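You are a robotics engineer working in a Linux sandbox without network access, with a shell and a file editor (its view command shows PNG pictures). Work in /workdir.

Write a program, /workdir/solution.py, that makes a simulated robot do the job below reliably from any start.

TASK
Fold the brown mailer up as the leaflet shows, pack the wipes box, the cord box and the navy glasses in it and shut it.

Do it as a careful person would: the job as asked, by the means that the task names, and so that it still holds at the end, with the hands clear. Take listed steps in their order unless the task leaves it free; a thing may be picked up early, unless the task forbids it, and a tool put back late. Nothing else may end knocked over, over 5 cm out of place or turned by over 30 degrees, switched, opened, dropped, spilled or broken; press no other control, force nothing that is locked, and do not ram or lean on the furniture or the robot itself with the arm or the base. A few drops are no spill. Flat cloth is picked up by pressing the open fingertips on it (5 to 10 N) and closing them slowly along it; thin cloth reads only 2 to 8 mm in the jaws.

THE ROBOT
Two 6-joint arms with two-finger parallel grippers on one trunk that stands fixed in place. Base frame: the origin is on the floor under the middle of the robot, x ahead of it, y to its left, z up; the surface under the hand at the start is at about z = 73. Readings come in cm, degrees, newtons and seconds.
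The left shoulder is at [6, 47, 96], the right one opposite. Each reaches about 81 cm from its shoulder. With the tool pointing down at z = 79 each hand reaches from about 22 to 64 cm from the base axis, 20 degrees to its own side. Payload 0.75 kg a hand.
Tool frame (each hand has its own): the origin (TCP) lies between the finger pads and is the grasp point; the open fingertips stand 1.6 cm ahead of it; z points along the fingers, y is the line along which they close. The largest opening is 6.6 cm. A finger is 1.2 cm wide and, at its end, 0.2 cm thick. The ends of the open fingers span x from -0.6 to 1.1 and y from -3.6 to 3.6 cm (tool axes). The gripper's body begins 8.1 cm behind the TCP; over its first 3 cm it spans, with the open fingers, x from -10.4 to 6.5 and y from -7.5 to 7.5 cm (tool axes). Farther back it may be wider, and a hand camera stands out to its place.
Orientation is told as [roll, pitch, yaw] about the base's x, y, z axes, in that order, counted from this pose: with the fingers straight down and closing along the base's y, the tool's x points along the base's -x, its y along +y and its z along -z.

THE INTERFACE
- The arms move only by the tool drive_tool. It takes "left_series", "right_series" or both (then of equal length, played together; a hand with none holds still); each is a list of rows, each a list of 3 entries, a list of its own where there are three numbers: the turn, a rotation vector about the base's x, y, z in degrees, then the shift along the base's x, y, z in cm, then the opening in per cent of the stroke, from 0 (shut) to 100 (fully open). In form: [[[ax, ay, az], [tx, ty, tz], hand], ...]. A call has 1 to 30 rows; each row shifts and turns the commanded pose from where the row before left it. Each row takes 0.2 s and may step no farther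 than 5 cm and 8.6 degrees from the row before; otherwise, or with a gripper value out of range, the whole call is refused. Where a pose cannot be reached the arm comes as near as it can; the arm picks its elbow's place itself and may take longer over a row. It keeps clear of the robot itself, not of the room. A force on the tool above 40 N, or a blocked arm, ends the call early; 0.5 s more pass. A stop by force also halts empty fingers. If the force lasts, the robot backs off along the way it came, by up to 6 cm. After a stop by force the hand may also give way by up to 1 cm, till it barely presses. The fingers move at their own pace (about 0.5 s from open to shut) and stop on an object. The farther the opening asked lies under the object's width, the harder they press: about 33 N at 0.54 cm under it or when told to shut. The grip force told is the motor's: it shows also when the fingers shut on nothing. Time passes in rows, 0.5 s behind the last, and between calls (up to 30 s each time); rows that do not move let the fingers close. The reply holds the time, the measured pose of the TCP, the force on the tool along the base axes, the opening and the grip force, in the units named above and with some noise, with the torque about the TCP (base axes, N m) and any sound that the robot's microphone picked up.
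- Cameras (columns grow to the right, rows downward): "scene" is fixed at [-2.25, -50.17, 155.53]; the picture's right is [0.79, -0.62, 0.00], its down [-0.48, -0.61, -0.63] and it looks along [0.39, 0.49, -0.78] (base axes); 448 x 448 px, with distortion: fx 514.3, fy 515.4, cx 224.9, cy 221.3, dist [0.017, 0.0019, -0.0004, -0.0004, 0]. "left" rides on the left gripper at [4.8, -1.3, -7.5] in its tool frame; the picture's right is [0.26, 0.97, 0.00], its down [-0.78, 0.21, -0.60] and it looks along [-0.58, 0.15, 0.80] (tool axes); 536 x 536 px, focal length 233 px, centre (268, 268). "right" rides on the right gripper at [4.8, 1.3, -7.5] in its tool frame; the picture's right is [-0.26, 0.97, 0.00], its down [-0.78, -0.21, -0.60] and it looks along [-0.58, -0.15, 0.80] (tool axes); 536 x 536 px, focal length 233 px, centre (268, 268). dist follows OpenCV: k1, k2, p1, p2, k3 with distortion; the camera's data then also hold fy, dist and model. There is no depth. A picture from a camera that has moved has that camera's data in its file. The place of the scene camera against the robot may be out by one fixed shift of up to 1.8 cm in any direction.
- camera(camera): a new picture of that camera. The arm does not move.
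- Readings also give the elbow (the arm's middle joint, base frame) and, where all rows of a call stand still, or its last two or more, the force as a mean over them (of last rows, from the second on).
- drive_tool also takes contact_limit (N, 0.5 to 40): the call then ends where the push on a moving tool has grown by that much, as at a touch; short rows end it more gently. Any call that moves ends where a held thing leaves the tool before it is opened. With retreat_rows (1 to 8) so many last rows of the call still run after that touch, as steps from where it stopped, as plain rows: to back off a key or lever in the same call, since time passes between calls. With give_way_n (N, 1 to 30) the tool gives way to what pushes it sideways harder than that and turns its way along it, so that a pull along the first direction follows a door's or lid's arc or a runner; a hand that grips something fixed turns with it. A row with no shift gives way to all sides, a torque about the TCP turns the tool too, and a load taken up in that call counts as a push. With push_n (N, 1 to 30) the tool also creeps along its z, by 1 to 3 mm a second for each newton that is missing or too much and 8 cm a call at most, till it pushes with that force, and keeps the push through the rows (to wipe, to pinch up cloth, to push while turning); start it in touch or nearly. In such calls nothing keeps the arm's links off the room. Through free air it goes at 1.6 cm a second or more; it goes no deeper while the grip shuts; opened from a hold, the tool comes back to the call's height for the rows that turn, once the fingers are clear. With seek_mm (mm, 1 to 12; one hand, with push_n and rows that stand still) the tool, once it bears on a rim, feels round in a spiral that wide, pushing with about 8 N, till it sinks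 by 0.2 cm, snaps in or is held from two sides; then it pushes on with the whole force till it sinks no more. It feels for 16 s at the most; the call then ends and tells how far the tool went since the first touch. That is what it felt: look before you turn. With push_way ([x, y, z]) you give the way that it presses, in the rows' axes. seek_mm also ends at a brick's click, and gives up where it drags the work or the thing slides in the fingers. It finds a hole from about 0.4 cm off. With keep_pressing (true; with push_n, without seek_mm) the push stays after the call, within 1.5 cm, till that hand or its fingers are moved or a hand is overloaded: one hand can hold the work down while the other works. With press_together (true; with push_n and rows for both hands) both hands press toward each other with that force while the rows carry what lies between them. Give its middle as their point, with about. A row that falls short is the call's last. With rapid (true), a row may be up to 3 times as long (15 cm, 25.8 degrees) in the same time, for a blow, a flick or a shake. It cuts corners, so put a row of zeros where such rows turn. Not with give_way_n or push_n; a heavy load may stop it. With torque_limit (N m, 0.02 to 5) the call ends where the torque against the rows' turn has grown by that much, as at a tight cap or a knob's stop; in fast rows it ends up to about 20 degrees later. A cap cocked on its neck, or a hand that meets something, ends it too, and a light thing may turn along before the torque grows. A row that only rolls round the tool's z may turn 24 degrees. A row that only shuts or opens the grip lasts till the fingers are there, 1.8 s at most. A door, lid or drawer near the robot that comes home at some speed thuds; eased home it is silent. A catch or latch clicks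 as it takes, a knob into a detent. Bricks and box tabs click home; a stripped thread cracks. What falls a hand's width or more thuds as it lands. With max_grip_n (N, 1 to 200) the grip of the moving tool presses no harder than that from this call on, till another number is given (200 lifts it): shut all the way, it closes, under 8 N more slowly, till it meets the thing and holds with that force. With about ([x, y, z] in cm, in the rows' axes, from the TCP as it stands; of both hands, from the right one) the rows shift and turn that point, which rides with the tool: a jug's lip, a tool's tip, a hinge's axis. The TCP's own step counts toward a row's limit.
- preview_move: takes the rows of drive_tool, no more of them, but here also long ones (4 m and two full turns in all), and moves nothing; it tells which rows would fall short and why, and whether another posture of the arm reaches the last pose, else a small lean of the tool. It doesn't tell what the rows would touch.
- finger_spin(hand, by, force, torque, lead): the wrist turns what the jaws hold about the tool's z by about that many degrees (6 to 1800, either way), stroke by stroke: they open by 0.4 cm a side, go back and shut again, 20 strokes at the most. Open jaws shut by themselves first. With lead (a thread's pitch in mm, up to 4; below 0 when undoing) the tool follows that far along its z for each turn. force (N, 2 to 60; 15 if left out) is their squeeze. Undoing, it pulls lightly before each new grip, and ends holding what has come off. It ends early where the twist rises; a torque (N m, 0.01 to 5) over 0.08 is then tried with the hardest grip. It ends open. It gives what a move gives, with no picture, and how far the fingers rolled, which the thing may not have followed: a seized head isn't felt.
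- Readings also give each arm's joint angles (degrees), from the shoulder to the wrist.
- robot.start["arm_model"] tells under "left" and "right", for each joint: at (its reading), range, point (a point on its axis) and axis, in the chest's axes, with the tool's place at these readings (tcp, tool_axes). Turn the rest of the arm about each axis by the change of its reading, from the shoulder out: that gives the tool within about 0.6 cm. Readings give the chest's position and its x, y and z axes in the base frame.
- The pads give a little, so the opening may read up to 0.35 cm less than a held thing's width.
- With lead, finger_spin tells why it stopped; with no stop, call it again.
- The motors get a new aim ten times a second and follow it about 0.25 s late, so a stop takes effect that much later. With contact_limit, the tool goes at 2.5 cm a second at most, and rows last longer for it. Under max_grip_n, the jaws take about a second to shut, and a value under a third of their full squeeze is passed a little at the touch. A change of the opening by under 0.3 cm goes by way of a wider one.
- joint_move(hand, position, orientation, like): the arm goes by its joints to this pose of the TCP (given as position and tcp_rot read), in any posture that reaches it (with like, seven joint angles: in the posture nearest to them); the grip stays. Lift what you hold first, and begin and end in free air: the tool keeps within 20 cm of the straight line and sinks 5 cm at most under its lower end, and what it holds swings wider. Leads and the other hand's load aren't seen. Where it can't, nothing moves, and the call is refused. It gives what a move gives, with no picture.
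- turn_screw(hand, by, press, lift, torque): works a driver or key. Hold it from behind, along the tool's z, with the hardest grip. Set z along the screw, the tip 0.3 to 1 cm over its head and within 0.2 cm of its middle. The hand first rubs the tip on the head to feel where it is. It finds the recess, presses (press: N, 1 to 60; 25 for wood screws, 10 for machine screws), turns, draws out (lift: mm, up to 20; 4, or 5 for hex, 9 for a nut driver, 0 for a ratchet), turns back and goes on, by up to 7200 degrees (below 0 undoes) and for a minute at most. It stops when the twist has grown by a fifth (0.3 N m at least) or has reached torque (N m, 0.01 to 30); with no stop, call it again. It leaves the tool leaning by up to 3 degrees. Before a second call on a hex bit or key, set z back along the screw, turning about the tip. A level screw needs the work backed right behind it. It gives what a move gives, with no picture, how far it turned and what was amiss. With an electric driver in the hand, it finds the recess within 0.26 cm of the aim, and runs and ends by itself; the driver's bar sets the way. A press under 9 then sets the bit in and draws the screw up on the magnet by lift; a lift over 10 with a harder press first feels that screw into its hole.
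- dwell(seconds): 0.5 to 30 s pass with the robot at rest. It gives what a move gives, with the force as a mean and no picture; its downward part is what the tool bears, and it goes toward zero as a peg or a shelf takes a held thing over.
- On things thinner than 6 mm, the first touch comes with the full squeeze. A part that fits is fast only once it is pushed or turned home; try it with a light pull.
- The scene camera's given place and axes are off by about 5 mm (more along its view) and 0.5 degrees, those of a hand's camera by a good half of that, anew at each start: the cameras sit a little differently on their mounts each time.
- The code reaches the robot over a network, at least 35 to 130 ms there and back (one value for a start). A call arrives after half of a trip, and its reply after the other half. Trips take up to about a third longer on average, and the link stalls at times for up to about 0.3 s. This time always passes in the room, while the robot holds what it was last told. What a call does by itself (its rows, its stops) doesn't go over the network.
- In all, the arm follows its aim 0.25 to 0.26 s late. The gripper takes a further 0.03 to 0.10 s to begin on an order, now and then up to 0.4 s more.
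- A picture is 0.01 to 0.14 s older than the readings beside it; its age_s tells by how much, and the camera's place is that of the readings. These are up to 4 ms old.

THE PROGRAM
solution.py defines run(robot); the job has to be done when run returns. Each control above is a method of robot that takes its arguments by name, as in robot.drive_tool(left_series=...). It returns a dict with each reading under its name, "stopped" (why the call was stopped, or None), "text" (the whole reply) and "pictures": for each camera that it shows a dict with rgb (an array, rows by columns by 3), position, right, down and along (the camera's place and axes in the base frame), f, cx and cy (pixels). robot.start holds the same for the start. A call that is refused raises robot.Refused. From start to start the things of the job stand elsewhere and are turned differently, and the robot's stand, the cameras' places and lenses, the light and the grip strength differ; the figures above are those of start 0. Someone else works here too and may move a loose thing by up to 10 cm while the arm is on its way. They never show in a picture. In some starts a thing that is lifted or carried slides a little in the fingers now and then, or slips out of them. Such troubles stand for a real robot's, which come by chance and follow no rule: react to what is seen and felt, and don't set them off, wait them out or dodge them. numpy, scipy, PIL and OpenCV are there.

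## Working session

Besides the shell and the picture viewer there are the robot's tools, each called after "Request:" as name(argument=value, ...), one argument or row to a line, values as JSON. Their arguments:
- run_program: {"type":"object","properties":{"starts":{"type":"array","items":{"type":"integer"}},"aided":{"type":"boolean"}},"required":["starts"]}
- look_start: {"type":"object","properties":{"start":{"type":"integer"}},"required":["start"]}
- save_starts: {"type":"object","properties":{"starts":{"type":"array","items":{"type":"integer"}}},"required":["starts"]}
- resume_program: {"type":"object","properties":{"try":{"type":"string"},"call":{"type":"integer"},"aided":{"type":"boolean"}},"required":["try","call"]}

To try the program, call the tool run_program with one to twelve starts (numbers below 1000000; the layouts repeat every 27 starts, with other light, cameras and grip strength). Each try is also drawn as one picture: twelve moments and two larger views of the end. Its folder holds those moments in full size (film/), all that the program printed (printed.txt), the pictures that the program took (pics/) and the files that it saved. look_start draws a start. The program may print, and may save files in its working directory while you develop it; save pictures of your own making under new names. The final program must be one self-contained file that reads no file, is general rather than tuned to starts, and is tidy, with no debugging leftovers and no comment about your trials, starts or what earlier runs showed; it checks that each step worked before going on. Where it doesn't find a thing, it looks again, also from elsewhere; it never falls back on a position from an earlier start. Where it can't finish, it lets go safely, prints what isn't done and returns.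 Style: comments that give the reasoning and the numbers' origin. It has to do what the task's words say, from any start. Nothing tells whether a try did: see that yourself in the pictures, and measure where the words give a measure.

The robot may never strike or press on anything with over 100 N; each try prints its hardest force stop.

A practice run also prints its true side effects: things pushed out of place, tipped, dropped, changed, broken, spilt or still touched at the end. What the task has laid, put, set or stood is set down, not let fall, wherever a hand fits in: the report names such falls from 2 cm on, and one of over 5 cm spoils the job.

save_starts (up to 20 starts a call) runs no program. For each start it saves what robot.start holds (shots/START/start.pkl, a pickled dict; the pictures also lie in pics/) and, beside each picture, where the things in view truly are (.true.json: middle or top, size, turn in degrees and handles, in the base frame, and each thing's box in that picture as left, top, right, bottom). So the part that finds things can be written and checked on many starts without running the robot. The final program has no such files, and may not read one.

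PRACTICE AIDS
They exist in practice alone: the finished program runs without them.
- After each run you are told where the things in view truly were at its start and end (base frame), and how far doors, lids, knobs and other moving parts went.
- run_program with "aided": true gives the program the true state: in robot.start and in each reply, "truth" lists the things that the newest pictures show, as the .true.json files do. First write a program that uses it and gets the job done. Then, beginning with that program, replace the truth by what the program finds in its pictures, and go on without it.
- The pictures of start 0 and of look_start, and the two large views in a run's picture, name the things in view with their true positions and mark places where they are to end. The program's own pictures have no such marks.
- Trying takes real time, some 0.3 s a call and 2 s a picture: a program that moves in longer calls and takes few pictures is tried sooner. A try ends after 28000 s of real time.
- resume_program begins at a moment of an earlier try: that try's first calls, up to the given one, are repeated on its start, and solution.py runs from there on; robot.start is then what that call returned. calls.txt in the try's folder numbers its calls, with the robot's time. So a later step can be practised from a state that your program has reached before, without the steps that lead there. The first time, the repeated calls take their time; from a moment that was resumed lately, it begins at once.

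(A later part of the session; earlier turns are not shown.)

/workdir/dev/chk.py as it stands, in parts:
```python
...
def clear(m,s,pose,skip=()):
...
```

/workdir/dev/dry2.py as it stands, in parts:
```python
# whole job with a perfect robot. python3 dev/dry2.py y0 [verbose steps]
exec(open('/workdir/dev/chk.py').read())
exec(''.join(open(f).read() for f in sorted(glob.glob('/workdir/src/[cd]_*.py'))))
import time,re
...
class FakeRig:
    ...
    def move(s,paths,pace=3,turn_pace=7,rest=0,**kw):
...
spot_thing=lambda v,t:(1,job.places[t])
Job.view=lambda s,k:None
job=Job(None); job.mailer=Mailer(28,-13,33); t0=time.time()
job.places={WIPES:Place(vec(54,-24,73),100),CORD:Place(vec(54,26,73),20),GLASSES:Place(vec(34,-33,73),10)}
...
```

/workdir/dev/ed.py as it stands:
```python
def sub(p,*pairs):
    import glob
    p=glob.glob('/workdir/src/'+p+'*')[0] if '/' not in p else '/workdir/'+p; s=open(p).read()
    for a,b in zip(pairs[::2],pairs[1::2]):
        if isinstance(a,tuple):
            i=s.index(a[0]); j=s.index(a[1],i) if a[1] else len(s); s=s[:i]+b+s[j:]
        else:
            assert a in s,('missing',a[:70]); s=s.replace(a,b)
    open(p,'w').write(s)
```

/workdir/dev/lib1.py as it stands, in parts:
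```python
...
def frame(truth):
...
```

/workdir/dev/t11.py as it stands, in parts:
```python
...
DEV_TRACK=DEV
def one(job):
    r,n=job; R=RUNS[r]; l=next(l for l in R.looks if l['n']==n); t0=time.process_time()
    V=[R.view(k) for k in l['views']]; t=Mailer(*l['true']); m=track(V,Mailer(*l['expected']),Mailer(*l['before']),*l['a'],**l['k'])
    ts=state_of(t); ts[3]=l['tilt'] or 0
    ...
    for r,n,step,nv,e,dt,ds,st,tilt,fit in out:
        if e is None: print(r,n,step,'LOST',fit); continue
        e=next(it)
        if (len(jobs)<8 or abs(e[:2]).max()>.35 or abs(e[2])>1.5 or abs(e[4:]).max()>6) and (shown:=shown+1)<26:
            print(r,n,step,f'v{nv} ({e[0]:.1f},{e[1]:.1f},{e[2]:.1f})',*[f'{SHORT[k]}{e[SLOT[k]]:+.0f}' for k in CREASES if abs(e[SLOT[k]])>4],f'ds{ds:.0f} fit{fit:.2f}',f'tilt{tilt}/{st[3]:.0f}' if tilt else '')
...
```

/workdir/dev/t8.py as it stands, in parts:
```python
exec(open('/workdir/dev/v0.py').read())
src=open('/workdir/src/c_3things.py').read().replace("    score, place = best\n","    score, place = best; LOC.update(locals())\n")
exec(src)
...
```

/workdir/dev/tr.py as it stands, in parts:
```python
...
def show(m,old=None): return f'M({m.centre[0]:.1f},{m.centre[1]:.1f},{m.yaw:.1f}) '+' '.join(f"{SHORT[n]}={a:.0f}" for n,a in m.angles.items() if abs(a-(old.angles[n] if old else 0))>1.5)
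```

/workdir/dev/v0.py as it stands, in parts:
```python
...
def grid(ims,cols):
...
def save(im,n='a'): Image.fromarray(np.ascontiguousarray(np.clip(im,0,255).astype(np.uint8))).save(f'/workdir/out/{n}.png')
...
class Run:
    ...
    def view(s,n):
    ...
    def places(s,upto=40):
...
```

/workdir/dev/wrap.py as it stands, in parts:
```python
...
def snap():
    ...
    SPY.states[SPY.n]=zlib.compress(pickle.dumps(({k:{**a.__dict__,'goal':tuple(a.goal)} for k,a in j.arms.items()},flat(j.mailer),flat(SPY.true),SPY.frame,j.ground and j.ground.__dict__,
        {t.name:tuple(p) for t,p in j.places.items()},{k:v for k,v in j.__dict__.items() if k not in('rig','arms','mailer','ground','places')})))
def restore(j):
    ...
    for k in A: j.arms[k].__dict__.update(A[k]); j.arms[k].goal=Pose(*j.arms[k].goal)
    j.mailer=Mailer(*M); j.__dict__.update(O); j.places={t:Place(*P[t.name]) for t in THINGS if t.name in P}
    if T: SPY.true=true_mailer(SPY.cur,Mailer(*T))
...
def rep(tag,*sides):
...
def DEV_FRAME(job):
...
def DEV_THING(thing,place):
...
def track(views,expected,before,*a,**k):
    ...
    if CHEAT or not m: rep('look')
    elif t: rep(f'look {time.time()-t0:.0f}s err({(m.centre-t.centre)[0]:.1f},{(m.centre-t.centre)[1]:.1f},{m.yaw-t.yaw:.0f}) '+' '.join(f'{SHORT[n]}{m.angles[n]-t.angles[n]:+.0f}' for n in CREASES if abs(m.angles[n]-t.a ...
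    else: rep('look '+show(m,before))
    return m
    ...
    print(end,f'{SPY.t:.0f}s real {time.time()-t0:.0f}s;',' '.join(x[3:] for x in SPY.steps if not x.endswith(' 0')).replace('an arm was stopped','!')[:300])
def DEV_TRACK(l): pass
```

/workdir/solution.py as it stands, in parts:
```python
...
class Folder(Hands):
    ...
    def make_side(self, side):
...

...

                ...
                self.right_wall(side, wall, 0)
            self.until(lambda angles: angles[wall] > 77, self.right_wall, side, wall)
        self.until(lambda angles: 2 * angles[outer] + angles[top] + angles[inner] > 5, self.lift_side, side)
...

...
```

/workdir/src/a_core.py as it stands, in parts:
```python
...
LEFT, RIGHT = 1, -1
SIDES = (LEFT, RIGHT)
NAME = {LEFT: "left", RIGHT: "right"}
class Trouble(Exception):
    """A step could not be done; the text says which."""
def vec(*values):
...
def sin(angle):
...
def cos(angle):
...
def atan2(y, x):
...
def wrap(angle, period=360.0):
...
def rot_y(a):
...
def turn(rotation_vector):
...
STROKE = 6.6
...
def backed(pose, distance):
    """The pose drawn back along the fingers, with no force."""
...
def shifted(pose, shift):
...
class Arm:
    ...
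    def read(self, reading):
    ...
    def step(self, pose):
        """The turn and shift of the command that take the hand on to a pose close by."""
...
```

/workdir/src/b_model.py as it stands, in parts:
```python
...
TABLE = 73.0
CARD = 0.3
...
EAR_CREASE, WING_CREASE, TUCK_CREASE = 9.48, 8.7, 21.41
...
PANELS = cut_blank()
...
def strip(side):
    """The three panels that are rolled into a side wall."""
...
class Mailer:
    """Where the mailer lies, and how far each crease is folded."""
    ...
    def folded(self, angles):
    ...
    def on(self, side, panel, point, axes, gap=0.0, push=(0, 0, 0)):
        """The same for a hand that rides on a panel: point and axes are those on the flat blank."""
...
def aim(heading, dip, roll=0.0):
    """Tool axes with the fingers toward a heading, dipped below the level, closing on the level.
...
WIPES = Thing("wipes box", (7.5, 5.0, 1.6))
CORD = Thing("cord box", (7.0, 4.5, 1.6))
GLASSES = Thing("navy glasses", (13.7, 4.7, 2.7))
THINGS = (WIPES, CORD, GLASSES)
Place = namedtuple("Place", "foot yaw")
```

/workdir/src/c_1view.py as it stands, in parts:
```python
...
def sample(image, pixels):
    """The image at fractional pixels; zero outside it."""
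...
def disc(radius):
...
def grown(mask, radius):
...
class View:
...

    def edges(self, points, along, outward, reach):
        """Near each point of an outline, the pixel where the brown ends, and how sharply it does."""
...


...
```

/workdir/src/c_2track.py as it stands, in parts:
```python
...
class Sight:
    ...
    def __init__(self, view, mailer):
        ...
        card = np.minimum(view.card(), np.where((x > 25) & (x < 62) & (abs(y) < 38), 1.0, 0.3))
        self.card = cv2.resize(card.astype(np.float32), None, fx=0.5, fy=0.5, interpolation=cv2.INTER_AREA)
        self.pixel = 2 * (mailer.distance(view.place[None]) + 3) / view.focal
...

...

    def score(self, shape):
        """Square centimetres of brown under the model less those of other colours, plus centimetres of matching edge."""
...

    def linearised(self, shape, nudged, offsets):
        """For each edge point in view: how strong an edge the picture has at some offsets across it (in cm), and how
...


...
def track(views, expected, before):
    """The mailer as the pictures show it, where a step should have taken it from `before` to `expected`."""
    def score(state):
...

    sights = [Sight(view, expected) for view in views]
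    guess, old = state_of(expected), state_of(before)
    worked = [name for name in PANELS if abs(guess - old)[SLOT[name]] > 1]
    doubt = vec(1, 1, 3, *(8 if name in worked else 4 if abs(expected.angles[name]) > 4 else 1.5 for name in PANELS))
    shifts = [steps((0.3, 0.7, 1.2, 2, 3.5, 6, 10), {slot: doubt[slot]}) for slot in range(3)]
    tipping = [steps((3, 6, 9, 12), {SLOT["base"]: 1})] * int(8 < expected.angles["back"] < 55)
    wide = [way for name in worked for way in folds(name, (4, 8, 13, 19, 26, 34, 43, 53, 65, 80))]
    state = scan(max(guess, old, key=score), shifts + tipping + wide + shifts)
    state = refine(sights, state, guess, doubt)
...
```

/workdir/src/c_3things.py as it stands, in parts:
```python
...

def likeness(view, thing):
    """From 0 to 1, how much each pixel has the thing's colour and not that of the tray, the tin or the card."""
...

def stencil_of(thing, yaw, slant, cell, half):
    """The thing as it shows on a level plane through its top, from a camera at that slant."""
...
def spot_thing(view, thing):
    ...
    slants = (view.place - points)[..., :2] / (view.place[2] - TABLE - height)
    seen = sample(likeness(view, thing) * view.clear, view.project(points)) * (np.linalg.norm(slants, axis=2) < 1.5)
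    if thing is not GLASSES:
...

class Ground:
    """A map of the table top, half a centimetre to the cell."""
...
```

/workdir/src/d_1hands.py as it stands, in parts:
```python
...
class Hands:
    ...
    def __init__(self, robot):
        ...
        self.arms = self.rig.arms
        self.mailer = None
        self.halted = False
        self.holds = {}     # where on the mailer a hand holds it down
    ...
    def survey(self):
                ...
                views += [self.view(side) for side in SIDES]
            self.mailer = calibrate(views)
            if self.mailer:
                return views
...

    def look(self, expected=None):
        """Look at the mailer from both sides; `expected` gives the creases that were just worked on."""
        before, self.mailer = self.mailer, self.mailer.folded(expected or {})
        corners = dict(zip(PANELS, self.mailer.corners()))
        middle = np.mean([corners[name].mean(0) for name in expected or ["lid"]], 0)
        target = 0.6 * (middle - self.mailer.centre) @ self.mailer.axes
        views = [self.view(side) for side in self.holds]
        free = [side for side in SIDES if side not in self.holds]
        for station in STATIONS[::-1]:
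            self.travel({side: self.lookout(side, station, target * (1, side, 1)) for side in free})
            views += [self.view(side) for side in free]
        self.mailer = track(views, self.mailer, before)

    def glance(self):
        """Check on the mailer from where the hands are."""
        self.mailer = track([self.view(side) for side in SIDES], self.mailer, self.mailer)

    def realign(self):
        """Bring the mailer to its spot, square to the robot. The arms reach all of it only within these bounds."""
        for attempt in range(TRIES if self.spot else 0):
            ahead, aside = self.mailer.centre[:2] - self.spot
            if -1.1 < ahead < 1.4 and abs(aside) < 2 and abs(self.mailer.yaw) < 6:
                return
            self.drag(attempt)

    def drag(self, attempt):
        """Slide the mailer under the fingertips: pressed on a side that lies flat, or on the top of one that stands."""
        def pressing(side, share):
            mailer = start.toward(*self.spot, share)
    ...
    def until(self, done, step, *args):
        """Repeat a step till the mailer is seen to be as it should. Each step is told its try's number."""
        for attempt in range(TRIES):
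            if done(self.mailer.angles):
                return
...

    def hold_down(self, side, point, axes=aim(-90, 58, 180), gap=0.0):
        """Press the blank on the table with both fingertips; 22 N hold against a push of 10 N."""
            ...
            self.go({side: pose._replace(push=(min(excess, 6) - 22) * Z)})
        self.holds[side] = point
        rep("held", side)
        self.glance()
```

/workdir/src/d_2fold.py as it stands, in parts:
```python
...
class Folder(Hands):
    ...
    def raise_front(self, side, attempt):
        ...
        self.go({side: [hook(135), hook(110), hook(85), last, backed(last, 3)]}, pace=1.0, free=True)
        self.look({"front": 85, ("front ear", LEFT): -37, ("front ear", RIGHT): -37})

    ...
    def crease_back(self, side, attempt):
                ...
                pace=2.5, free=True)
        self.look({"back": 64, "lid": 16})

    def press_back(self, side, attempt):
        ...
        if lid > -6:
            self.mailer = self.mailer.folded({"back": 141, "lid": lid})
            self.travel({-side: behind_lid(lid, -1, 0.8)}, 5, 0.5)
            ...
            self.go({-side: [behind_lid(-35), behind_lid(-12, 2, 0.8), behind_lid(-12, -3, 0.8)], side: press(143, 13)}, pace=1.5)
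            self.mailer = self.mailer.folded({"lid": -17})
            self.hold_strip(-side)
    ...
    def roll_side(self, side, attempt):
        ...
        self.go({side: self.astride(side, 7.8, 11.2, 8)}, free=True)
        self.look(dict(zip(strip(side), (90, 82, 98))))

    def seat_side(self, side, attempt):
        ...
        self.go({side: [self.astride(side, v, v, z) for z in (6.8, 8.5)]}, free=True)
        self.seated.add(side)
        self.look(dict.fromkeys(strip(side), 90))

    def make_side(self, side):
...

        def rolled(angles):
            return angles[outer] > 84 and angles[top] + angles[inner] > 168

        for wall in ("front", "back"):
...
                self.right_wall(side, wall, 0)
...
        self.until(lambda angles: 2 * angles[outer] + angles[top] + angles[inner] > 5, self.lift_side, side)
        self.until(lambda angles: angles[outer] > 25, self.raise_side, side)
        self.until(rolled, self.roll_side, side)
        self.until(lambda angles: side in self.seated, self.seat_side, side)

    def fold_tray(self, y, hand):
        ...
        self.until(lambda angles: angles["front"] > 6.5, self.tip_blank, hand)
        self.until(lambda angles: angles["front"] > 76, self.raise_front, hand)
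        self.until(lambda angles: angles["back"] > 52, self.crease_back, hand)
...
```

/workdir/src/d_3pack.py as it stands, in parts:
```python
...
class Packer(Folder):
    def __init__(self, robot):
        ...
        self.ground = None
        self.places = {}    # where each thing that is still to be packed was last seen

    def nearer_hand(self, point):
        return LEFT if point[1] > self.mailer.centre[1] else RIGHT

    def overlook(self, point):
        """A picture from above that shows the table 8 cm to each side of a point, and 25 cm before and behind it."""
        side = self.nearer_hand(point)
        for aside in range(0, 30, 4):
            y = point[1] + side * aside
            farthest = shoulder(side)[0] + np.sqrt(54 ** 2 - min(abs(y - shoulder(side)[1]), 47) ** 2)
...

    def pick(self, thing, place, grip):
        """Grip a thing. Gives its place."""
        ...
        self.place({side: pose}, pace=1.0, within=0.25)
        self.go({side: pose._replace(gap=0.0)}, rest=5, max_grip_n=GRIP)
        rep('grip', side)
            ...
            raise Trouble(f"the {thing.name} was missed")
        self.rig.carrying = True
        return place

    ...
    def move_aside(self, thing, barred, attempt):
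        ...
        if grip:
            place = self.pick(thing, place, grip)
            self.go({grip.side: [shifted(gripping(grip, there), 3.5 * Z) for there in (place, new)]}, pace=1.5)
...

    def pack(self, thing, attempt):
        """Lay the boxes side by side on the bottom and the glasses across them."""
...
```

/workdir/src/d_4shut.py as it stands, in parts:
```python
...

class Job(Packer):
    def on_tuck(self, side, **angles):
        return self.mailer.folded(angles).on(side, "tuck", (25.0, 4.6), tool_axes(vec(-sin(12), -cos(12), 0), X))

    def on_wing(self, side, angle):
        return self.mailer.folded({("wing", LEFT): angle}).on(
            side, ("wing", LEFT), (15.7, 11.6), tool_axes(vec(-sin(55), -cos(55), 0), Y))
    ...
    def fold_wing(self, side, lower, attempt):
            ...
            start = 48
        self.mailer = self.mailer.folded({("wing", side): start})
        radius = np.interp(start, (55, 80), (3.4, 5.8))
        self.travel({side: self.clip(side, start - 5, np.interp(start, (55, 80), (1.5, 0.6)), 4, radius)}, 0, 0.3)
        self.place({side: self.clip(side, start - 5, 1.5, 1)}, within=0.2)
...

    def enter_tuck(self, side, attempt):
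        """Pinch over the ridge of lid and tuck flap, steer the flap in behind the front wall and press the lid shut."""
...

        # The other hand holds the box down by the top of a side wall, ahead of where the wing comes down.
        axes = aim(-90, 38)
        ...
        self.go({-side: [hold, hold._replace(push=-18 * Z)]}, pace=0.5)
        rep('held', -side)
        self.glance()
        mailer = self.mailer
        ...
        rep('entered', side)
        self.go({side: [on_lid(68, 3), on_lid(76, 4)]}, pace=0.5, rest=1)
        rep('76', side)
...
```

View /workdir/out/a.png

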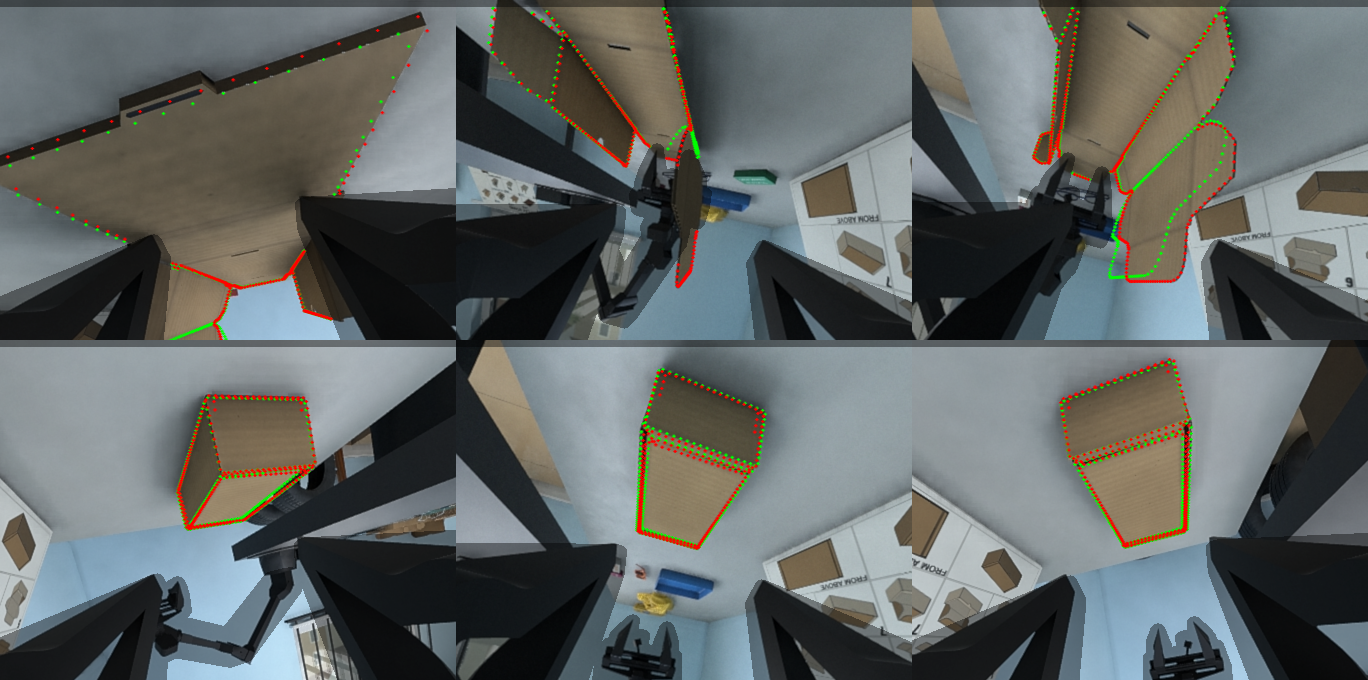

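```bash
cd /workdir && cat > /tmp/e.py <<'E'
exec(open('/workdir/dev/ed.py').read())
sub('c_2',('    doubt = vec(1, 1, 3','    shifts = ['),'''    # Creases that are still flat hardly move, nor do those of a rolled side wall.
    locked = [(name, side) for side in SIDES for name in ("outer", "top", "inner", "front ear", "back ear")
              if before.angles["outer", side] > 84]
    doubt = vec(1, 1, 3, *(0.5 if name in locked else 8 if name in worked else 4 if abs(expected.angles[name]) > 4 else 1.5
                           for name in PANELS))
''','''    wide = [way for name in worked for way in folds(name, (4, 8, 13, 19, 26, 34, 43, 53, 65, 80))]
''','''    wide = [way for name in worked if name not in locked for way in folds(name, (4, 8, 13, 19, 26, 34, 43, 53, 65, 80))]
    others = [way for name in list(PANELS)[1:] for way in folds(name, (7, 15, 25, 38, 55))]
''',('    state = scan(max(guess',''),'''    state = settle(max(guess, old, key=score))
    if agreement(state) < 0.85:
        # It may have been moved: try places all round.
        moved = (np.r_[guess[:3] + shift, guess[3:]]
                 for shift in itertools.product(range(-12, 13, 3), range(-12, 13, 3), range(-45, 46, 15)))
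        state = max([state, *(settle(scan(start, 2 * shifts)) for start in sorted(moved, key=score)[-3:])], key=score)
    fit = agreement(state)
    DEV_TRACK(locals())
    return mailer_at(state).folded({"base": 0.0}) if fit > 0.7 else None
''','''    sights = [Sight(view''','''    def settle(state):
        state = refine(sights, scan(state, shifts + tipping + wide + shifts), guess, doubt)
        for _ in range(4):
            better = scan(state, shifts + others)
            if score(better) < score(state) + 3:
                break
            state = refine(sights, better, guess, doubt)
        return state

    def agreement(state):
        common, either = sum(sight.overlap(Shape(state)) for sight in sights)
        return common / (either + 1)

    sights = [Sight(view''','''    def score(self, shape):''','''    def overlap(self, shape):
        """The area that both the model and the brown take up, and that which either does."""
        covered = self.cover(shape) > 0
        either = covered & (self.card != 0) | (self.card > 0.5) & ~grown(covered, 2)
        return vec((covered & (self.card > 0)).sum(), either.sum()) * self.pixel ** 2

    def score(self, shape):''',
'''"""The mailer as the pictures show it, where a step should have taken it from `before` to `expected`."""''',
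'''"""The mailer as the pictures show it, or None. A step should have taken it from `before` to `expected`."""''')
sub('dev/t11.py',"m=track(V,Mailer(*l['expected']),Mailer(*l['before']),*l['a'],**l['k'])",
"rg=np.random.default_rng(n); a=rg.uniform(0,360); d=float(os.environ.get('MOVE',0))*vec(cos(a),sin(a),rg.uniform(-3,3))*rg.uniform(.3,1); m=track(V,*(Mailer(*(d+l[k][:3]),l[k][3]) for k in('expected','before')),*l['a'],**l['k'])",
"if (len(jobs)<8 or abs(e[:2]).max()>.35 or abs(e[2])>1.5 or abs(e[4:]).max()>6)","if (len(jobs)<8 or fit<.87 or abs(e[:2]).max()>.45 or abs(e[2])>1.5 or (abs(e[4:]).max()>6 and ds<20))","'LOST',fit","'LOST',round(fit,2)")
E
python3 /tmp/e.py; python3 dev/t11.py 71_8 71_3 69_24;  MOVE=10 python3 dev/t11.py 71_8
```

```text
71_8 284 roll_side(1,) 0'] v3 (0.0,-0.2,-0.3) iL-7 ds-5 fit0.95 
71_8 330 roll_side(1,) 3'] v3 (0.0,-0.2,-0.3) beL-4 iL+11 ds-11 fit0.95 
71_8 403 roll_side(-1,) 0' v3 (0.1,-0.1,-0.3) beR-10 feR-5 ds-13 fit0.95 
71_8 438 pack('wipes box', v2 (0.0,-0.1,0.2) ds9 fit0.87 
71_8 502 pack('navy glasse v2 (-0.1,-0.1,-0.4) ds7 fit0.77 
71_8 508 pack('navy glasse v2 (-0.1,-0.1,-0.5) ds6 fit0.82 
71_8 515 pack('navy glasse v4 (-0.0,-0.1,-0.3) ds9 fit0.86 
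71_8 532 crease_tuck(-1,)  v4 (-0.1,-0.1,-0.3) ds8 fit0.82 
71_8 559 fold_wing(1, Fals v4 (-0.1,-0.2,0.0) ds8 fit0.86 
71_8 597 enter_tuck(-1,) 0 v2 (-1.0,0.4,-1.0) f+7 l-56 t-43 ds-80 fit0.81 
71_8 605 enter_tuck(-1,) 0 v4 (-0.0,-0.1,0.1) l-4 iL+8 iR+7 ds-51 fit0.93 
71_3 215 fold_ear(1, 'back v3 (-0.0,-0.1,-0.0) ds4 fit0.86 
71_3 304 roll_side(-1,) 0' v3 (-0.0,0.1,-0.1) iR-8 ds-16 fit0.95 
71_3 317 halted'] v3 (-0.0,0.1,-0.1) iR-7 ds-31 fit0.95 
112 looks 14 bad; cpu 2.0 p90 pose [0.07 0.15 0.41] f2.1 b1.2 l1.2 t0.5 beL1.1 feL0.9 oL0.5 tL0.0 iL0.5 wL0.2 beR1.1 feR1.7 oR0.5 tR0.0 iR0.6 wR0.3 minfit 0.77
71_8 81 raise_back(1,) 0' v3 (-2.5,2.3,-13.1) l-10 wR-39 ds-251 fit0.93 
71_8 330 roll_side(1,) 3'] v3 (0.1,-0.2,-0.1) iL+11 beR-82 ds-35 fit0.95 
71_8 403 roll_side(-1,) 0' v3 (0.1,-0.0,-0.3) beR-10 feR-5 iR-4 ds-13 fit0.95 
71_8 502 pack('navy glasse v2 (-0.1,-0.1,-0.5) ds6 fit0.76 
71_8 508 pack('navy glasse v2 (-0.1,-0.1,-0.6) ds10 fit0.82 
71_8 532 crease_tuck(-1,)  v4 (-0.1,-0.1,-0.3) ds9 fit0.82 
71_8 559 fold_wing(1, Fals v4 (-0.0,-0.2,0.0) ds16 fit0.85 
71_8 597 enter_tuck(-1,) 0 v2 (-0.1,-0.0,-0.3) t-43 ds-27 fit0.90 
71_8 605 enter_tuck(-1,) 0 v4 (-0.0,-0.1,0.1) l-4 iL+8 iR+7 ds-52 fit0.93 
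54 looks 9 bad; cpu 2.9 p90 pose [0.09 0.21 0.52] f2.2 b1.2 l1.5 t1.3 beL0.7 feL0.8 oL0.5 tL0.0 iL0.6 wL0.3 beR1.1 feR1.8 oR0.4 tR0.0 iR0.5 wR0.3 minfit 0.76
```

```bash
cd /workdir && cat > /tmp/a.py <<'E'
exec(open('/workdir/dev/v0.py').read())
ims=[]
for r,n,ks in(('71_8',532,(0,2,3)),('71_3',215,(0,)),('71_8',502,(1,)),('71_8',508,(1,))):
    R=Run(r); l=next(l for l in R.looks if l['n']==n); m=Mailer(*l['true'])
    for k in ks:
        v=R.view(l['views'][k]); s=Sight(v,m); c=cv2.resize(s.cover(Shape(state_of(m))),(536,536))>0; cd=cv2.resize(s.card,(536,536))
        im=v.raw.astype(float); chk=(np.indices(c.shape).sum(0)%4==0)
        im[c&(cd<0)&chk]=(255,0,255); im[~c&(cd>.5)&chk]=(0,255,255); ims.append(im[:340,40:496]); print(s.overlap(Shape(state_of(m))))
save(grid(ims,3))
E
python3 /tmp/a.py
```

```text
[106.83 124.4 ]
[189.59 243.52]
[196.29 241.5 ]
[123.76 124.9 ]
[207.78 285.26]
[277.09 341.43]
```

View /workdir/out/a.png

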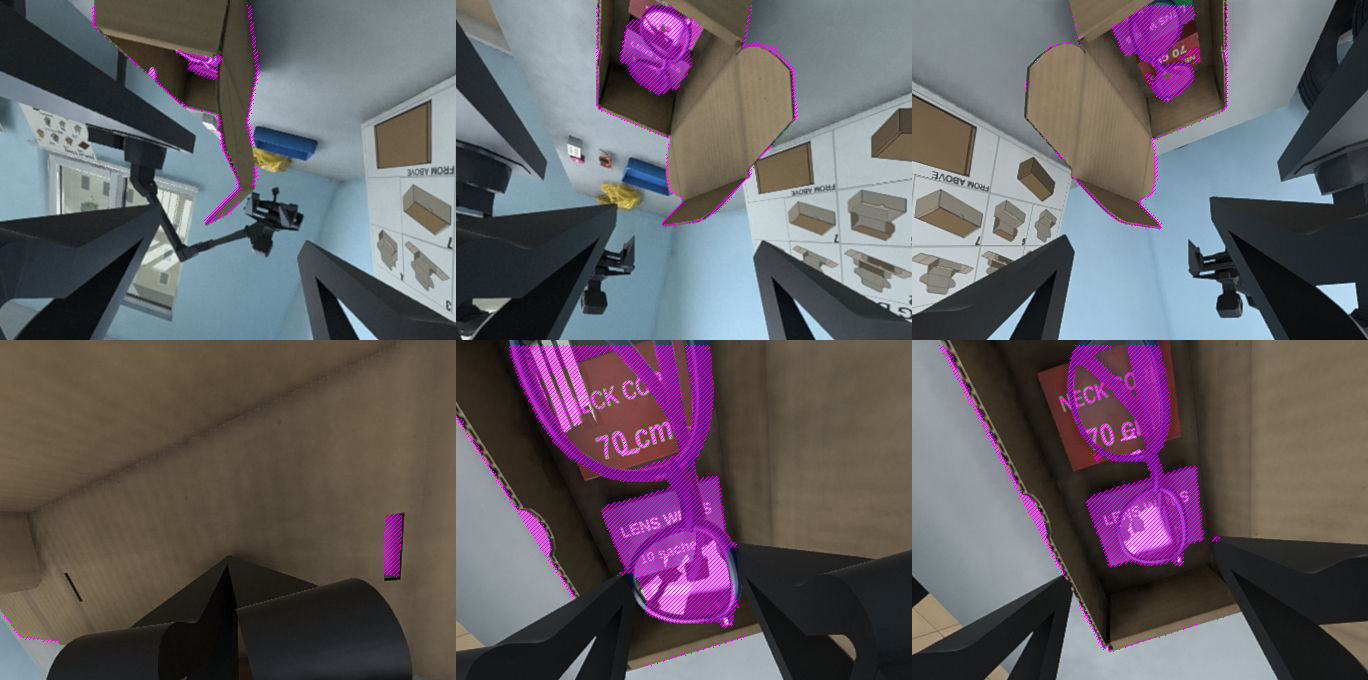

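```bash
cd /workdir && cat > /tmp/e.py <<'E'
exec(open('/workdir/dev/ed.py').read())
s=open('/workdir/src/c_3things.py').read(); i=s.index('def likeness'); j=s.index('def stencil_of')
sub('c_3',('def likeness','def stencil_of'),'','likeness(view, thing) * view.clear','view.likeness(thing)',
'''class Ground:''','''def lies_inside(view, thing, mailer):
    """Whether a picture shows a thing within the tray's walls: a sixth of a box's top, or a part of the glasses' frame."""
    cell, height = 0.1, CARD + WIPES.size[2] + 2.0 * (thing is GLASSES)
    points = lattice(np.arange(-4.8, 4.8, cell), np.arange(-8.8, 8.8, cell), height) @ mailer.axes.T + mailer.centre
    return sample(view.likeness(thing), view.project(points)).sum() * cell ** 2 > (2.5 if thing is GLASSES else 6)


class Ground:''')
sub('c_1','''    def edges(self''','''    def likeness(self, thing):
        """From 0 to 1, how much each pixel has the thing's colour and not that of the tray, the tin or the card."""
        red, green, blue = np.moveaxis(self.colours(), -1, 0)
        tests = {WIPES: (green - red - 0.15, green - blue),
                 CORD: (red - green - 0.33, 0.3 - abs(green - blue)),
                 GLASSES: (blue - green - 0.15, 0.35 - abs(green - red), -red - 0.2)}[thing]
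        return np.clip(np.min(tests, 0) / 0.12, 0, 1) * self.clear

    def edges(self''')
sub('c_2','''        self.card = cv2.resize(card.astype''','''        things = np.uint8(sum(view.likeness(thing) for thing in THINGS) > 0.5)
        card *= 1 - cv2.morphologyEx(cv2.medianBlur(things, 3), cv2.MORPH_CLOSE, disc(12))
        self.card = cv2.resize(card.astype''',
'scan(state, shifts + tipping + wide + shifts)','scan(state, 2 * shifts + tipping + wide + shifts)',
'''    tipping =''','''    shifts.append(steps((0.5, 1, 2, 4), {1: -0.5, 2: 3}))    # a turn about the middle of the whole blank
    tipping =''','fit > 0.7','fit > 0.72','agreement(state) < 0.85','agreement(state) < 0.88')
sub('d_1','''        self.mailer = None
''','''        self.mailer = None  # as it should be now
        self.seen = None    # as it was at the last full look
''','''            self.mailer = calibrate(views)
''','''            self.mailer = self.seen = calibrate(views)
''',('    def look(self','    def realign'),'''    def look(self, expected=None):
        """Look at the mailer with the free hands; `expected` gives the creases that were just worked on."""
        self.mailer = self.mailer.folded(expected or {})
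        corners = dict(zip(PANELS, self.mailer.corners()))
        middle = np.mean([corners[name].mean(0) for name in expected or ["lid"]], 0)
        target = np.minimum(0.6 * (middle - self.mailer.centre) @ self.mailer.axes, (12, 12, 4))
        views = [self.view(side) for side in self.holds]
        free = [side for side in SIDES if side not in self.holds]
        for station in STATIONS[::-1]:
            self.travel({side: self.lookout(side, station, target * (1, side, 1)) for side in free})
            views += [self.view(side) for side in free]
        self.follow(views, self.seen)
        self.seen = self.mailer
        return views

    def glance(self):
        """Check on the mailer from where the hands are."""
        self.follow([self.view(side) for side in SIDES], self.mailer)

    def follow(self, views, before):
        expected, found = self.mailer, track(views, self.mailer, before)
        if not found:
            raise Trouble("the mailer was not recognised")
        self.mailer = found
        if self.holds and np.linalg.norm(found.centre - expected.centre) > 2.5:
            raise Trouble("the mailer has got away from the holding hand")

''',('        for attempt in range(TRIES):\n            if done','    def hold_down'),'''        upset = None
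        for attempt in range(TRIES + 1):
            try:
                if upset:
                    self.withdraw()
                    self.look()
                    upset = None
                if done(self.mailer.angles):
                    return
                if attempt < TRIES:
                    rep(f"== {step.__name__}{args} {attempt}")
                    self.realign()
                    step(*args, attempt)
            except Trouble as trouble:
                rep(f"!! {trouble}", *SIDES)
                upset = trouble
        raise Trouble(f"the step '{step.__name__.replace('_', ' ')}' failed {TRIES} times")

''','''        self.holds[side] = point
        rep("held", side)
        self.glance()''','''        self.holds[side] = point
        rep("held", side)
        self.glance()''')
sub('d_2','''        self.seated.add(side)
''','''        # The tab clicks as it goes home, at times already while the wall is rolled.
        if self.rig.clicks > len(self.seated) or attempt >= 2:
            self.seated.add(side)
''','angles[top] + angles[inner] > 168','angles[top] + angles[inner] > 160',
'''        self.until(rolled, self.roll_side, side)
        self.until(lambda angles: side in self.seated, self.seat_side, side)
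''','''        for _ in range(2):
            self.until(rolled, self.roll_side, side)
            self.until(lambda angles: side in self.seated or not rolled(angles), self.seat_side, side)
            if rolled(self.mailer.angles):
                return
            self.seated.discard(side)
        raise Trouble(f"the {NAME[side]} side wall does not stay rolled")
''','''            if self.mailer.angles[wall] < 81 and not self.seated:
                self.right_wall(side, wall, 0)
            self.until(lambda angles: angles[wall] > 75, self.right_wall, side, wall)
''','''            self.until(lambda angles: angles[wall] > 76, self.right_wall, side, wall)
''','self.look(dict(zip(strip(side), (90, 82, 98))))','self.look({**dict(zip(strip(side), (90, 82, 98))), ("front ear", side): 89, ("back ear", side): 89})',
'self.look(dict.fromkeys(strip(side), 90))','self.look(dict.fromkeys((*strip(side), ("front ear", side), ("back ear", side)), 90))',
'self.look({"back": 64, "lid": 16})','self.look({"back": 65, "lid": 10})','self.look({"front": 85, ("front ear", LEFT): -37, ("front ear", RIGHT): -37})','self.look({"front": 83, ("front ear", LEFT): -35, ("front ear", RIGHT): -35})',
'angles["front"] > 76, self.raise_front','angles["front"] > 74 and angles["front ear", hand] < -15, self.raise_front',
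'self.mailer = self.mailer.folded({"back": 141, "lid": lid})','self.mailer = self.mailer.folded({"back": 141, "lid": lid})',
'self.mailer = self.mailer.folded({"lid": -17})','self.mailer = self.mailer.folded({"back": 146, "lid": -19, ("back ear", LEFT): -20, ("back ear", RIGHT): -20})')
sub('d_3','''        self.places = {}    # where each thing that is still to be packed was last seen
''','''        self.places = {}    # where each thing that is still to be packed was last seen
        self.source = None  # the hand that last gripped a thing, and its pose then

    def withdraw(self):
        """Before letting go, put back what a hand still carries."""
        if self.rig.carrying and self.arms[self.source[0]].opening > 1:
            side, pose = self.source
            self.rig.move({side: [at_height(self.arms[side].goal, 9.5), at_height(pose, 9.5), pose]}, pace=1.5)
        super().withdraw()
''',('    def pick(self','        self.go({side: pose._replace(gap=0.0)}, rest=5'),'''    def pick(self, thing, place, grip, attempt):
        """Grip a thing, after a last look from just above it. Gives its place."""
        side, pose = grip.side, gripping(grip, place, STROKE)
        self.travel({side: shifted(pose, 7 * Z)}, 0, 0.3)
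        whole, seen = spot_thing(self.view(side), thing)
        there = seen and np.linalg.norm(seen.foot - place.foot) < 2.5
        if not there and (whole or attempt % 2 == 0):
            self.places[thing] = seen or place
            raise Trouble(f"the {thing.name} is no longer where it was")
        if whole:
            place = Place(seen.foot, place.yaw + wrap(seen.yaw - place.yaw, 180))
        DEV_THING(thing, place)
        pose = gripping(grip, place, STROKE)
        self.place({side: at_height(pose, thing.size[2] + 1.2)})
        self.place({side: pose}, pace=1.0, within=0.25)
''','''        self.rig.carrying = True
''','''        self.rig.carrying, self.source = True, (side, pose._replace(gap=0.0))
''','self.pick(thing, place, grip)','self.pick(thing, place, grip, attempt)',
('    def pack(self',''),'''    def berth(self, thing, grip):
        """The hand's pose that lays the boxes side by side on the bottom, or the glasses across them."""
        mailer = self.mailer
        if thing is not GLASSES:
            foot = mailer.centre + mailer.axes @ vec(0.3, 3.1 if thing is CORD else -3.1, CARD)
            return gripping(grip, Place(foot, mailer.yaw + (0 if grip.axes[0, 2] > 0 else 180)))
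        foot = mailer.centre + mailer.axes @ vec(0.4, 0, CARD + WIPES.size[2] + 0.3)
        pose = max((gripping(grip, Place(foot, mailer.yaw + yaw)) for yaw in (90, -90)), key=self.arms[grip.side].slack)
        # Leaning the hand toward the robot keeps it off the lid.
        return pose._replace(axes=turn(-8 * mailer.axes[:, 1]) @ pose.axes)

    def is_packed(self, thing, views):
        if any(lies_inside(view, thing, self.mailer) for view in views if view.place[2] > TABLE + 16):
            del self.places[thing]
        return thing not in self.places

    def pack(self, thing, attempt):
        # After a slip the thing may have dropped into the tray.
        if attempt and self.is_packed(thing, self.look()):
            return
        place = self.find(thing)
        grip = self.best_grip(thing, place)
        if not grip:
            return self.move_aside(thing, False, attempt)
        self.pick(thing, place, grip, attempt)
        side, arm = grip.side, self.arms[grip.side]
        self.go({side: shifted(arm.goal, 7 * Z)}, pace=1.5)
        self.travel({side: shifted(at_height(self.berth(thing, grip), 9.5), -2 * self.mailer.axes[:, 0])})
        self.glance()
        goal = self.berth(thing, grip)
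        self.place({side: at_height(goal, 8.5)})
        self.put(side, goal)
        over = shifted(at_height(arm.goal, 9.5), -2 * self.mailer.axes[:, 0])
        self.go({side: [at_height(arm.goal, 8.5), over, over._replace(gap=STROKE)]}, pace=1.5, rest=2, free=True)
        self.is_packed(thing, [self.view(side), *self.look()])
''')
sub('d_4',('    def enter_tuck','        # The other hand holds the box down'),'''    def on_lid(self, side, lid, force):
        point = self.mailer.folded({"lid": lid}).point("lid", TUCK_CREASE - 4.2, 1.0, 0)
        return self.mailer.pose(side, point, rot_y(np.interp(lid, (68, 85), (0, 12))) @ aim(-90, 62), 6.0, -force * Z, (0, 3.0, 0))

    def enter_tuck(self, side):
        """Pinch over the ridge of lid and tuck flap, and steer the flap in behind the front wall."""
        def ridge(tuck, lid, gap=6.0, pitch=0.0, force=0.0, clear=0.0):
            near = self.mailer.folded({"tuck": tuck, "lid": lid}).point("tuck", TUCK_CREASE + 3.4, 1.0, -clear)
            push = force * vec(-cos(lid + tuck), 0, -sin(lid + tuck) - 0.3)
            return self.mailer.pose(side, near, rot_y(-pitch) @ aim(-90, 62 + 0.35 * pitch), gap, push, (0, -gap / 2, 0))

''','''        mailer = self.mailer
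        tuck, lid = mailer.angles["tuck"], mailer.angles["lid"]
''','''        tuck, lid = self.mailer.angles["tuck"], self.mailer.angles["lid"]
''','''        rep('held', -side)
''','''        self.holds[-side] = (-1.7, 9.55)
        rep('held', -side)
''',('        self.go({side: [on_lid(68, 3)',''),'''        self.go({side: [self.on_lid(side, 68, 3), self.on_lid(side, 76, 4)]}, pace=0.5, rest=1)
        rep('76', side)
        self.go({-side: backed(hold, 5)}, pace=1, free=True)
        self.holds.clear()

    def shut_lid(self, side, attempt):
        """Press the lid shut, once the tuck flap is behind the front wall."""
        lid = self.mailer.angles["lid"]
        if lid < 66:
            self.enter_tuck(side)
        else:
            self.travel({side: shifted(self.on_lid(side, lid, 0), Z)}, 3, 0.3)
        self.work({side: [self.on_lid(side, 85, 5), self.on_lid(side, 91, 8 + 2 * attempt)]}, pace=0.5, rest=2)
        rep('shut', side)
        self.go({side: shifted(self.on_lid(side, 91, 0), 6 * Z)}, pace=1, free=True)
        self.look({"back": 90, "lid": 90, "tuck": 90})

    def shut(self):
        """Steps 6 and 7 of the leaflet: wings and tuck flap folded, lid shut."""
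        self.until(lambda angles: angles["tuck"] > 42, self.crease_tuck, RIGHT)
        self.until(lambda angles: angles["wing", LEFT] > 85, self.fold_wing, LEFT, False)
        self.until(lambda angles: angles["wing", RIGHT] > 85 and angles["lid"] > 10, self.fold_wing, RIGHT, True)
        # The lowered lid is in the way of dragging, and one hand reaches it well within 4 cm of the spot.
        if np.linalg.norm(self.mailer.centre[:2] - self.spot) < 4 and abs(self.mailer.yaw) < 12:
            self.spot = None
        self.until(lambda angles: angles["lid"] + angles["back"] > 174 and angles["tuck"] > 80, self.shut_lid, RIGHT)

    def do(self):
        self.fold_tray(*self.make_room(self.survey()))
        self.undone.pop(0)
        self.holds.clear()
        self.look()
        for thing in THINGS:
            self.until(lambda _: thing not in self.places, self.pack, thing)
            self.undone.pop(0)
        self.shut()
        self.undone.pop(0)

    def stand_clear(self):
        """Let go, and lift both hands well away from the work."""
        self.withdraw()
        for side, arm in self.arms.items():
            raised = at_height(arm.goal, max(arm.goal.tip[2] - TABLE, 16))
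            self.rig.move({side: [shifted(raised, 4 * side * Y), shifted(raised, 10 * side * Y)]}, free=True)


def run(robot):
    job = Job(robot)
    try:
        job.do()
    except (Trouble, robot.Refused) as trouble:
        print(f"Stopped because {trouble}. Not done: {', '.join(job.undone)}.")
        job.stand_clear()
    else:
        print("The mailer is folded, packed and shut.")
''','''class Job(Packer):
''','''class Job(Packer):
    def __init__(self, robot):
        super().__init__(robot)
        self.undone = ["folding the mailer", *(f"packing the {thing.name}" for thing in THINGS), "shutting the lid"]

''')
sub('dev/wrap.py',"not in('rig','arms','mailer','ground','places')","not in('rig','arms','mailer','ground','places','seen','source')","j.mailer=Mailer(*M);","j.mailer=j.seen=Mailer(*M);",
"rep(f'look {time.time()-t0:.0f}s err(","rep(f'look fit{FIT[0]:.2f} err(","def DEV_TRACK(l): pass","FIT=[0]\ndef DEV_TRACK(l): FIT[0]=l['fit']","else: rep('look '+show(m,before))","else: rep(f'look fit{FIT[0]:.2f} '+show(m,before))")
sub('dev/dry2.py',"Job.view=lambda s,k:None","Job.view=lambda s,k:None\nJob.is_packed=lambda s,t,v:s.places.pop(t)")
E
python3 /tmp/e.py; python3 dev/dry2.py 1 | tail -4 | cut -c1-200; MOVE=10 python3 dev/t11.py 71_8 | tail -8; cat > /tmp/a.py <<'E'
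exec(open('/workdir/dev/v0.py').read().replace("exec(''.join(open(f).read()","exec(''.join(open(f).read().replace('> (2.5 if thing is GLASSES else 6)','')"))
R=Run('71_8')
for l in R.looks:
    if l['n'] in(418,444,451,475,481,508,515):
        print(l['n'],*[vec(v.place[2]-73,*[lies_inside(v,t,Mailer(*l['true'])) for t in THINGS]).round() for v in map(R.view,l['views'])])
E
python3 /tmp/a.py
```

```text
slack lift_lid(1,) 0 -2 lw [15.  8.  6.]
fx raise_back(1,) 0 56.9 [59. 18. 78.]; tip_blank(1,) 0 56.7 [62. 12. 84.]; crease_back(1,) 0 59.4 [64. 19. 82.]; press_back(1,) 0 55.0 [62. 33. 87.]; fold_ear(-1, 'back') 0 56.6 [ 61. -18.  81.]; fol
sim s 888.2 cpu 3.877095937728882
71_8 81 raise_back(1,) 0' v3 (-2.5,2.3,-13.0) l-10 wR-41 ds-252 fit0.93 
71_8 330 roll_side(1,) 3'] v3 (0.0,-0.2,-0.3) beL-4 iL+11 ds-12 fit0.95 
71_8 403 roll_side(-1,) 0' v3 (0.1,-0.0,-0.3) beR-10 feR-5 iR-4 ds-13 fit0.96 
71_8 597 enter_tuck(-1,) 0 v2 (-0.1,-0.0,-0.5) t-43 ds-22 fit0.90 
71_8 605 enter_tuck(-1,) 0 v4 (-0.0,-0.1,0.1) l-4 iL+8 iR+7 ds-46 fit0.93 
54 looks 5 bad; cpu 2.5 p90 pose [0.09 0.21 0.53] f2.2 b1.2 l1.4 t1.4 beL0.9 feL0.7 oL0.6 tL0.0 iL0.6 wL0.3 beR1.2 feR1.8 oR0.4 tR0.0 iR0.5 wR0.2 minfit 0.88
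418 [15.  0.  0.  0.] [15.  0.  0.  0.] [24.  0.  0.  0.] [24.  0.  0.  0.]
444 [24. 42.  0.  0.] [17. 32.  0.  0.]
451 [15.  3.  0.  0.] [15.  0.  0.  0.] [24. 47.  0.  0.] [24. 25.  0.  0.]
475 [20. 20. 26.  0.] [24. 25. 33.  0.]
481 [15. 11.  0.  0.] [15.  0. 10.  0.] [24. 43. 17.  0.] [24. 25. 34.  0.]
508 [24. 12.  0.  9.] [19. 17. 15. 10.]
515 [15.  0.  0.  2.] [16.  0.  3.  7.] [24. 16.  5. 12.] [24. 15. 18. 16.]
```

```bash
cd /workdir && cat > /tmp/e.py <<'E'
exec(open('/workdir/dev/ed.py').read())
sub('c_2',('    def overlap(self','    def linearised'),'''    def matches(self, shape):
        """For each edge point in view, from -1 to 1, whether the picture has an edge there."""
        _, pixels, normals = self.outline(shape)
        columns, rows = np.round(pixels).astype(int).T
        return self.edges[np.round(atan2(normals[:, 1], normals[:, 0]) / 15).astype(int) % len(TURNS), rows, columns]

    def overlap(self, shape):
        """The square centimetres of brown under the model, and of other colours."""
        under = self.card[self.cover(shape) > 0]
        return vec((under > 0).sum(), (under < 0).sum()) * self.pixel ** 2

    def score(self, shape):
        """The area of brown under the model less that of other colours, plus the length of matching edge."""
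        return (self.card * self.cover(shape)).sum() * self.pixel ** 2 + 0.5 * self.matches(shape).sum()

''',('    def agreement(state)','    sights = ['),'''    def agreement(state):
        """The share of the model that is brown in the pictures, times the share of its edges that they show."""
        shape = Shape(state)
        brown, other = sum(sight.overlap(shape) for sight in sights)
        return brown / (brown + other + 1) * np.mean(np.concatenate([[0], *(sight.matches(shape) for sight in sights)]) > 0)

''','fit > 0.72','fit > 0.5','agreement(state) < 0.88','agreement(state) < 0.7')
sub('d_1','''                if done(self.mailer.angles):
                    return
                if attempt''','''                # Once a fold has been tried again, a little less will do.
                if done({name: angle * (1 + 0.025 * max(attempt - 1, 0)) for name, angle in self.mailer.angles.items()}):
                    return
                if attempt''')
sub('d_2','''        def rolled(angles):
''','''        def rolled(_=None):
            angles = self.mailer.angles
''','lambda angles: side in self.seated or not rolled(angles)','lambda _: side in self.seated or not rolled()','rolled(self.mailer.angles)','rolled()','angles[wall] > 76','angles[wall] > 77')
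sub('d_4','''self.until(lambda angles: angles["lid"] + angles["back"] > 174 and angles["tuck"] > 80, self.shut_lid, RIGHT)''','self.until(lambda _: self.is_shut(), self.shut_lid, RIGHT)',
'''    def shut(self):''','''    def is_shut(self):
        angles = self.mailer.angles
        return angles["back"] + angles["lid"] > 174 and angles["tuck"] > 80

    def shut(self):''')
sub('dev/t11.py','fit<.87','fit<.72')
E
python3 /tmp/e.py; MOVE=10 python3 dev/t11.py 71_8 71_25 | tail -18; cat > dev/e52.py <<'E'
_survey=Job.survey
def survey(job):
    v=_survey(job); DEV_FRAME(job); return v
Job.survey=survey
def main(job,resumed):
    job.do()
E
```

```text
71_8 330 roll_side(1,) 3'] v3 (0.0,-0.2,-0.3) beL-4 iL+11 ds-12 fit0.80 
71_8 403 roll_side(-1,) 0' v3 (0.1,-0.0,-0.3) beR-10 feR-5 iR-4 ds-13 fit0.80 
71_8 597 enter_tuck(-1,) 0 v2 (-0.1,-0.0,-0.5) t-43 ds-22 fit0.70 
71_8 605 enter_tuck(-1,) 0 v4 (-0.0,-0.1,0.1) l-4 iL+8 iR+7 ds-46 fit0.87 
84 looks 4 bad; cpu 2.5 p90 pose [0.14 0.21 0.7 ] f2.1 b1.1 l1.2 t1.0 beL1.0 feL0.8 oL0.6 tL0.0 iL2.4 wL0.3 beR1.1 feR1.5 oR0.4 tR0.0 iR0.5 wR0.2 minfit 0.7
```

```bash
cd /workdir && ./mk e52
```

```text
(no output)
```

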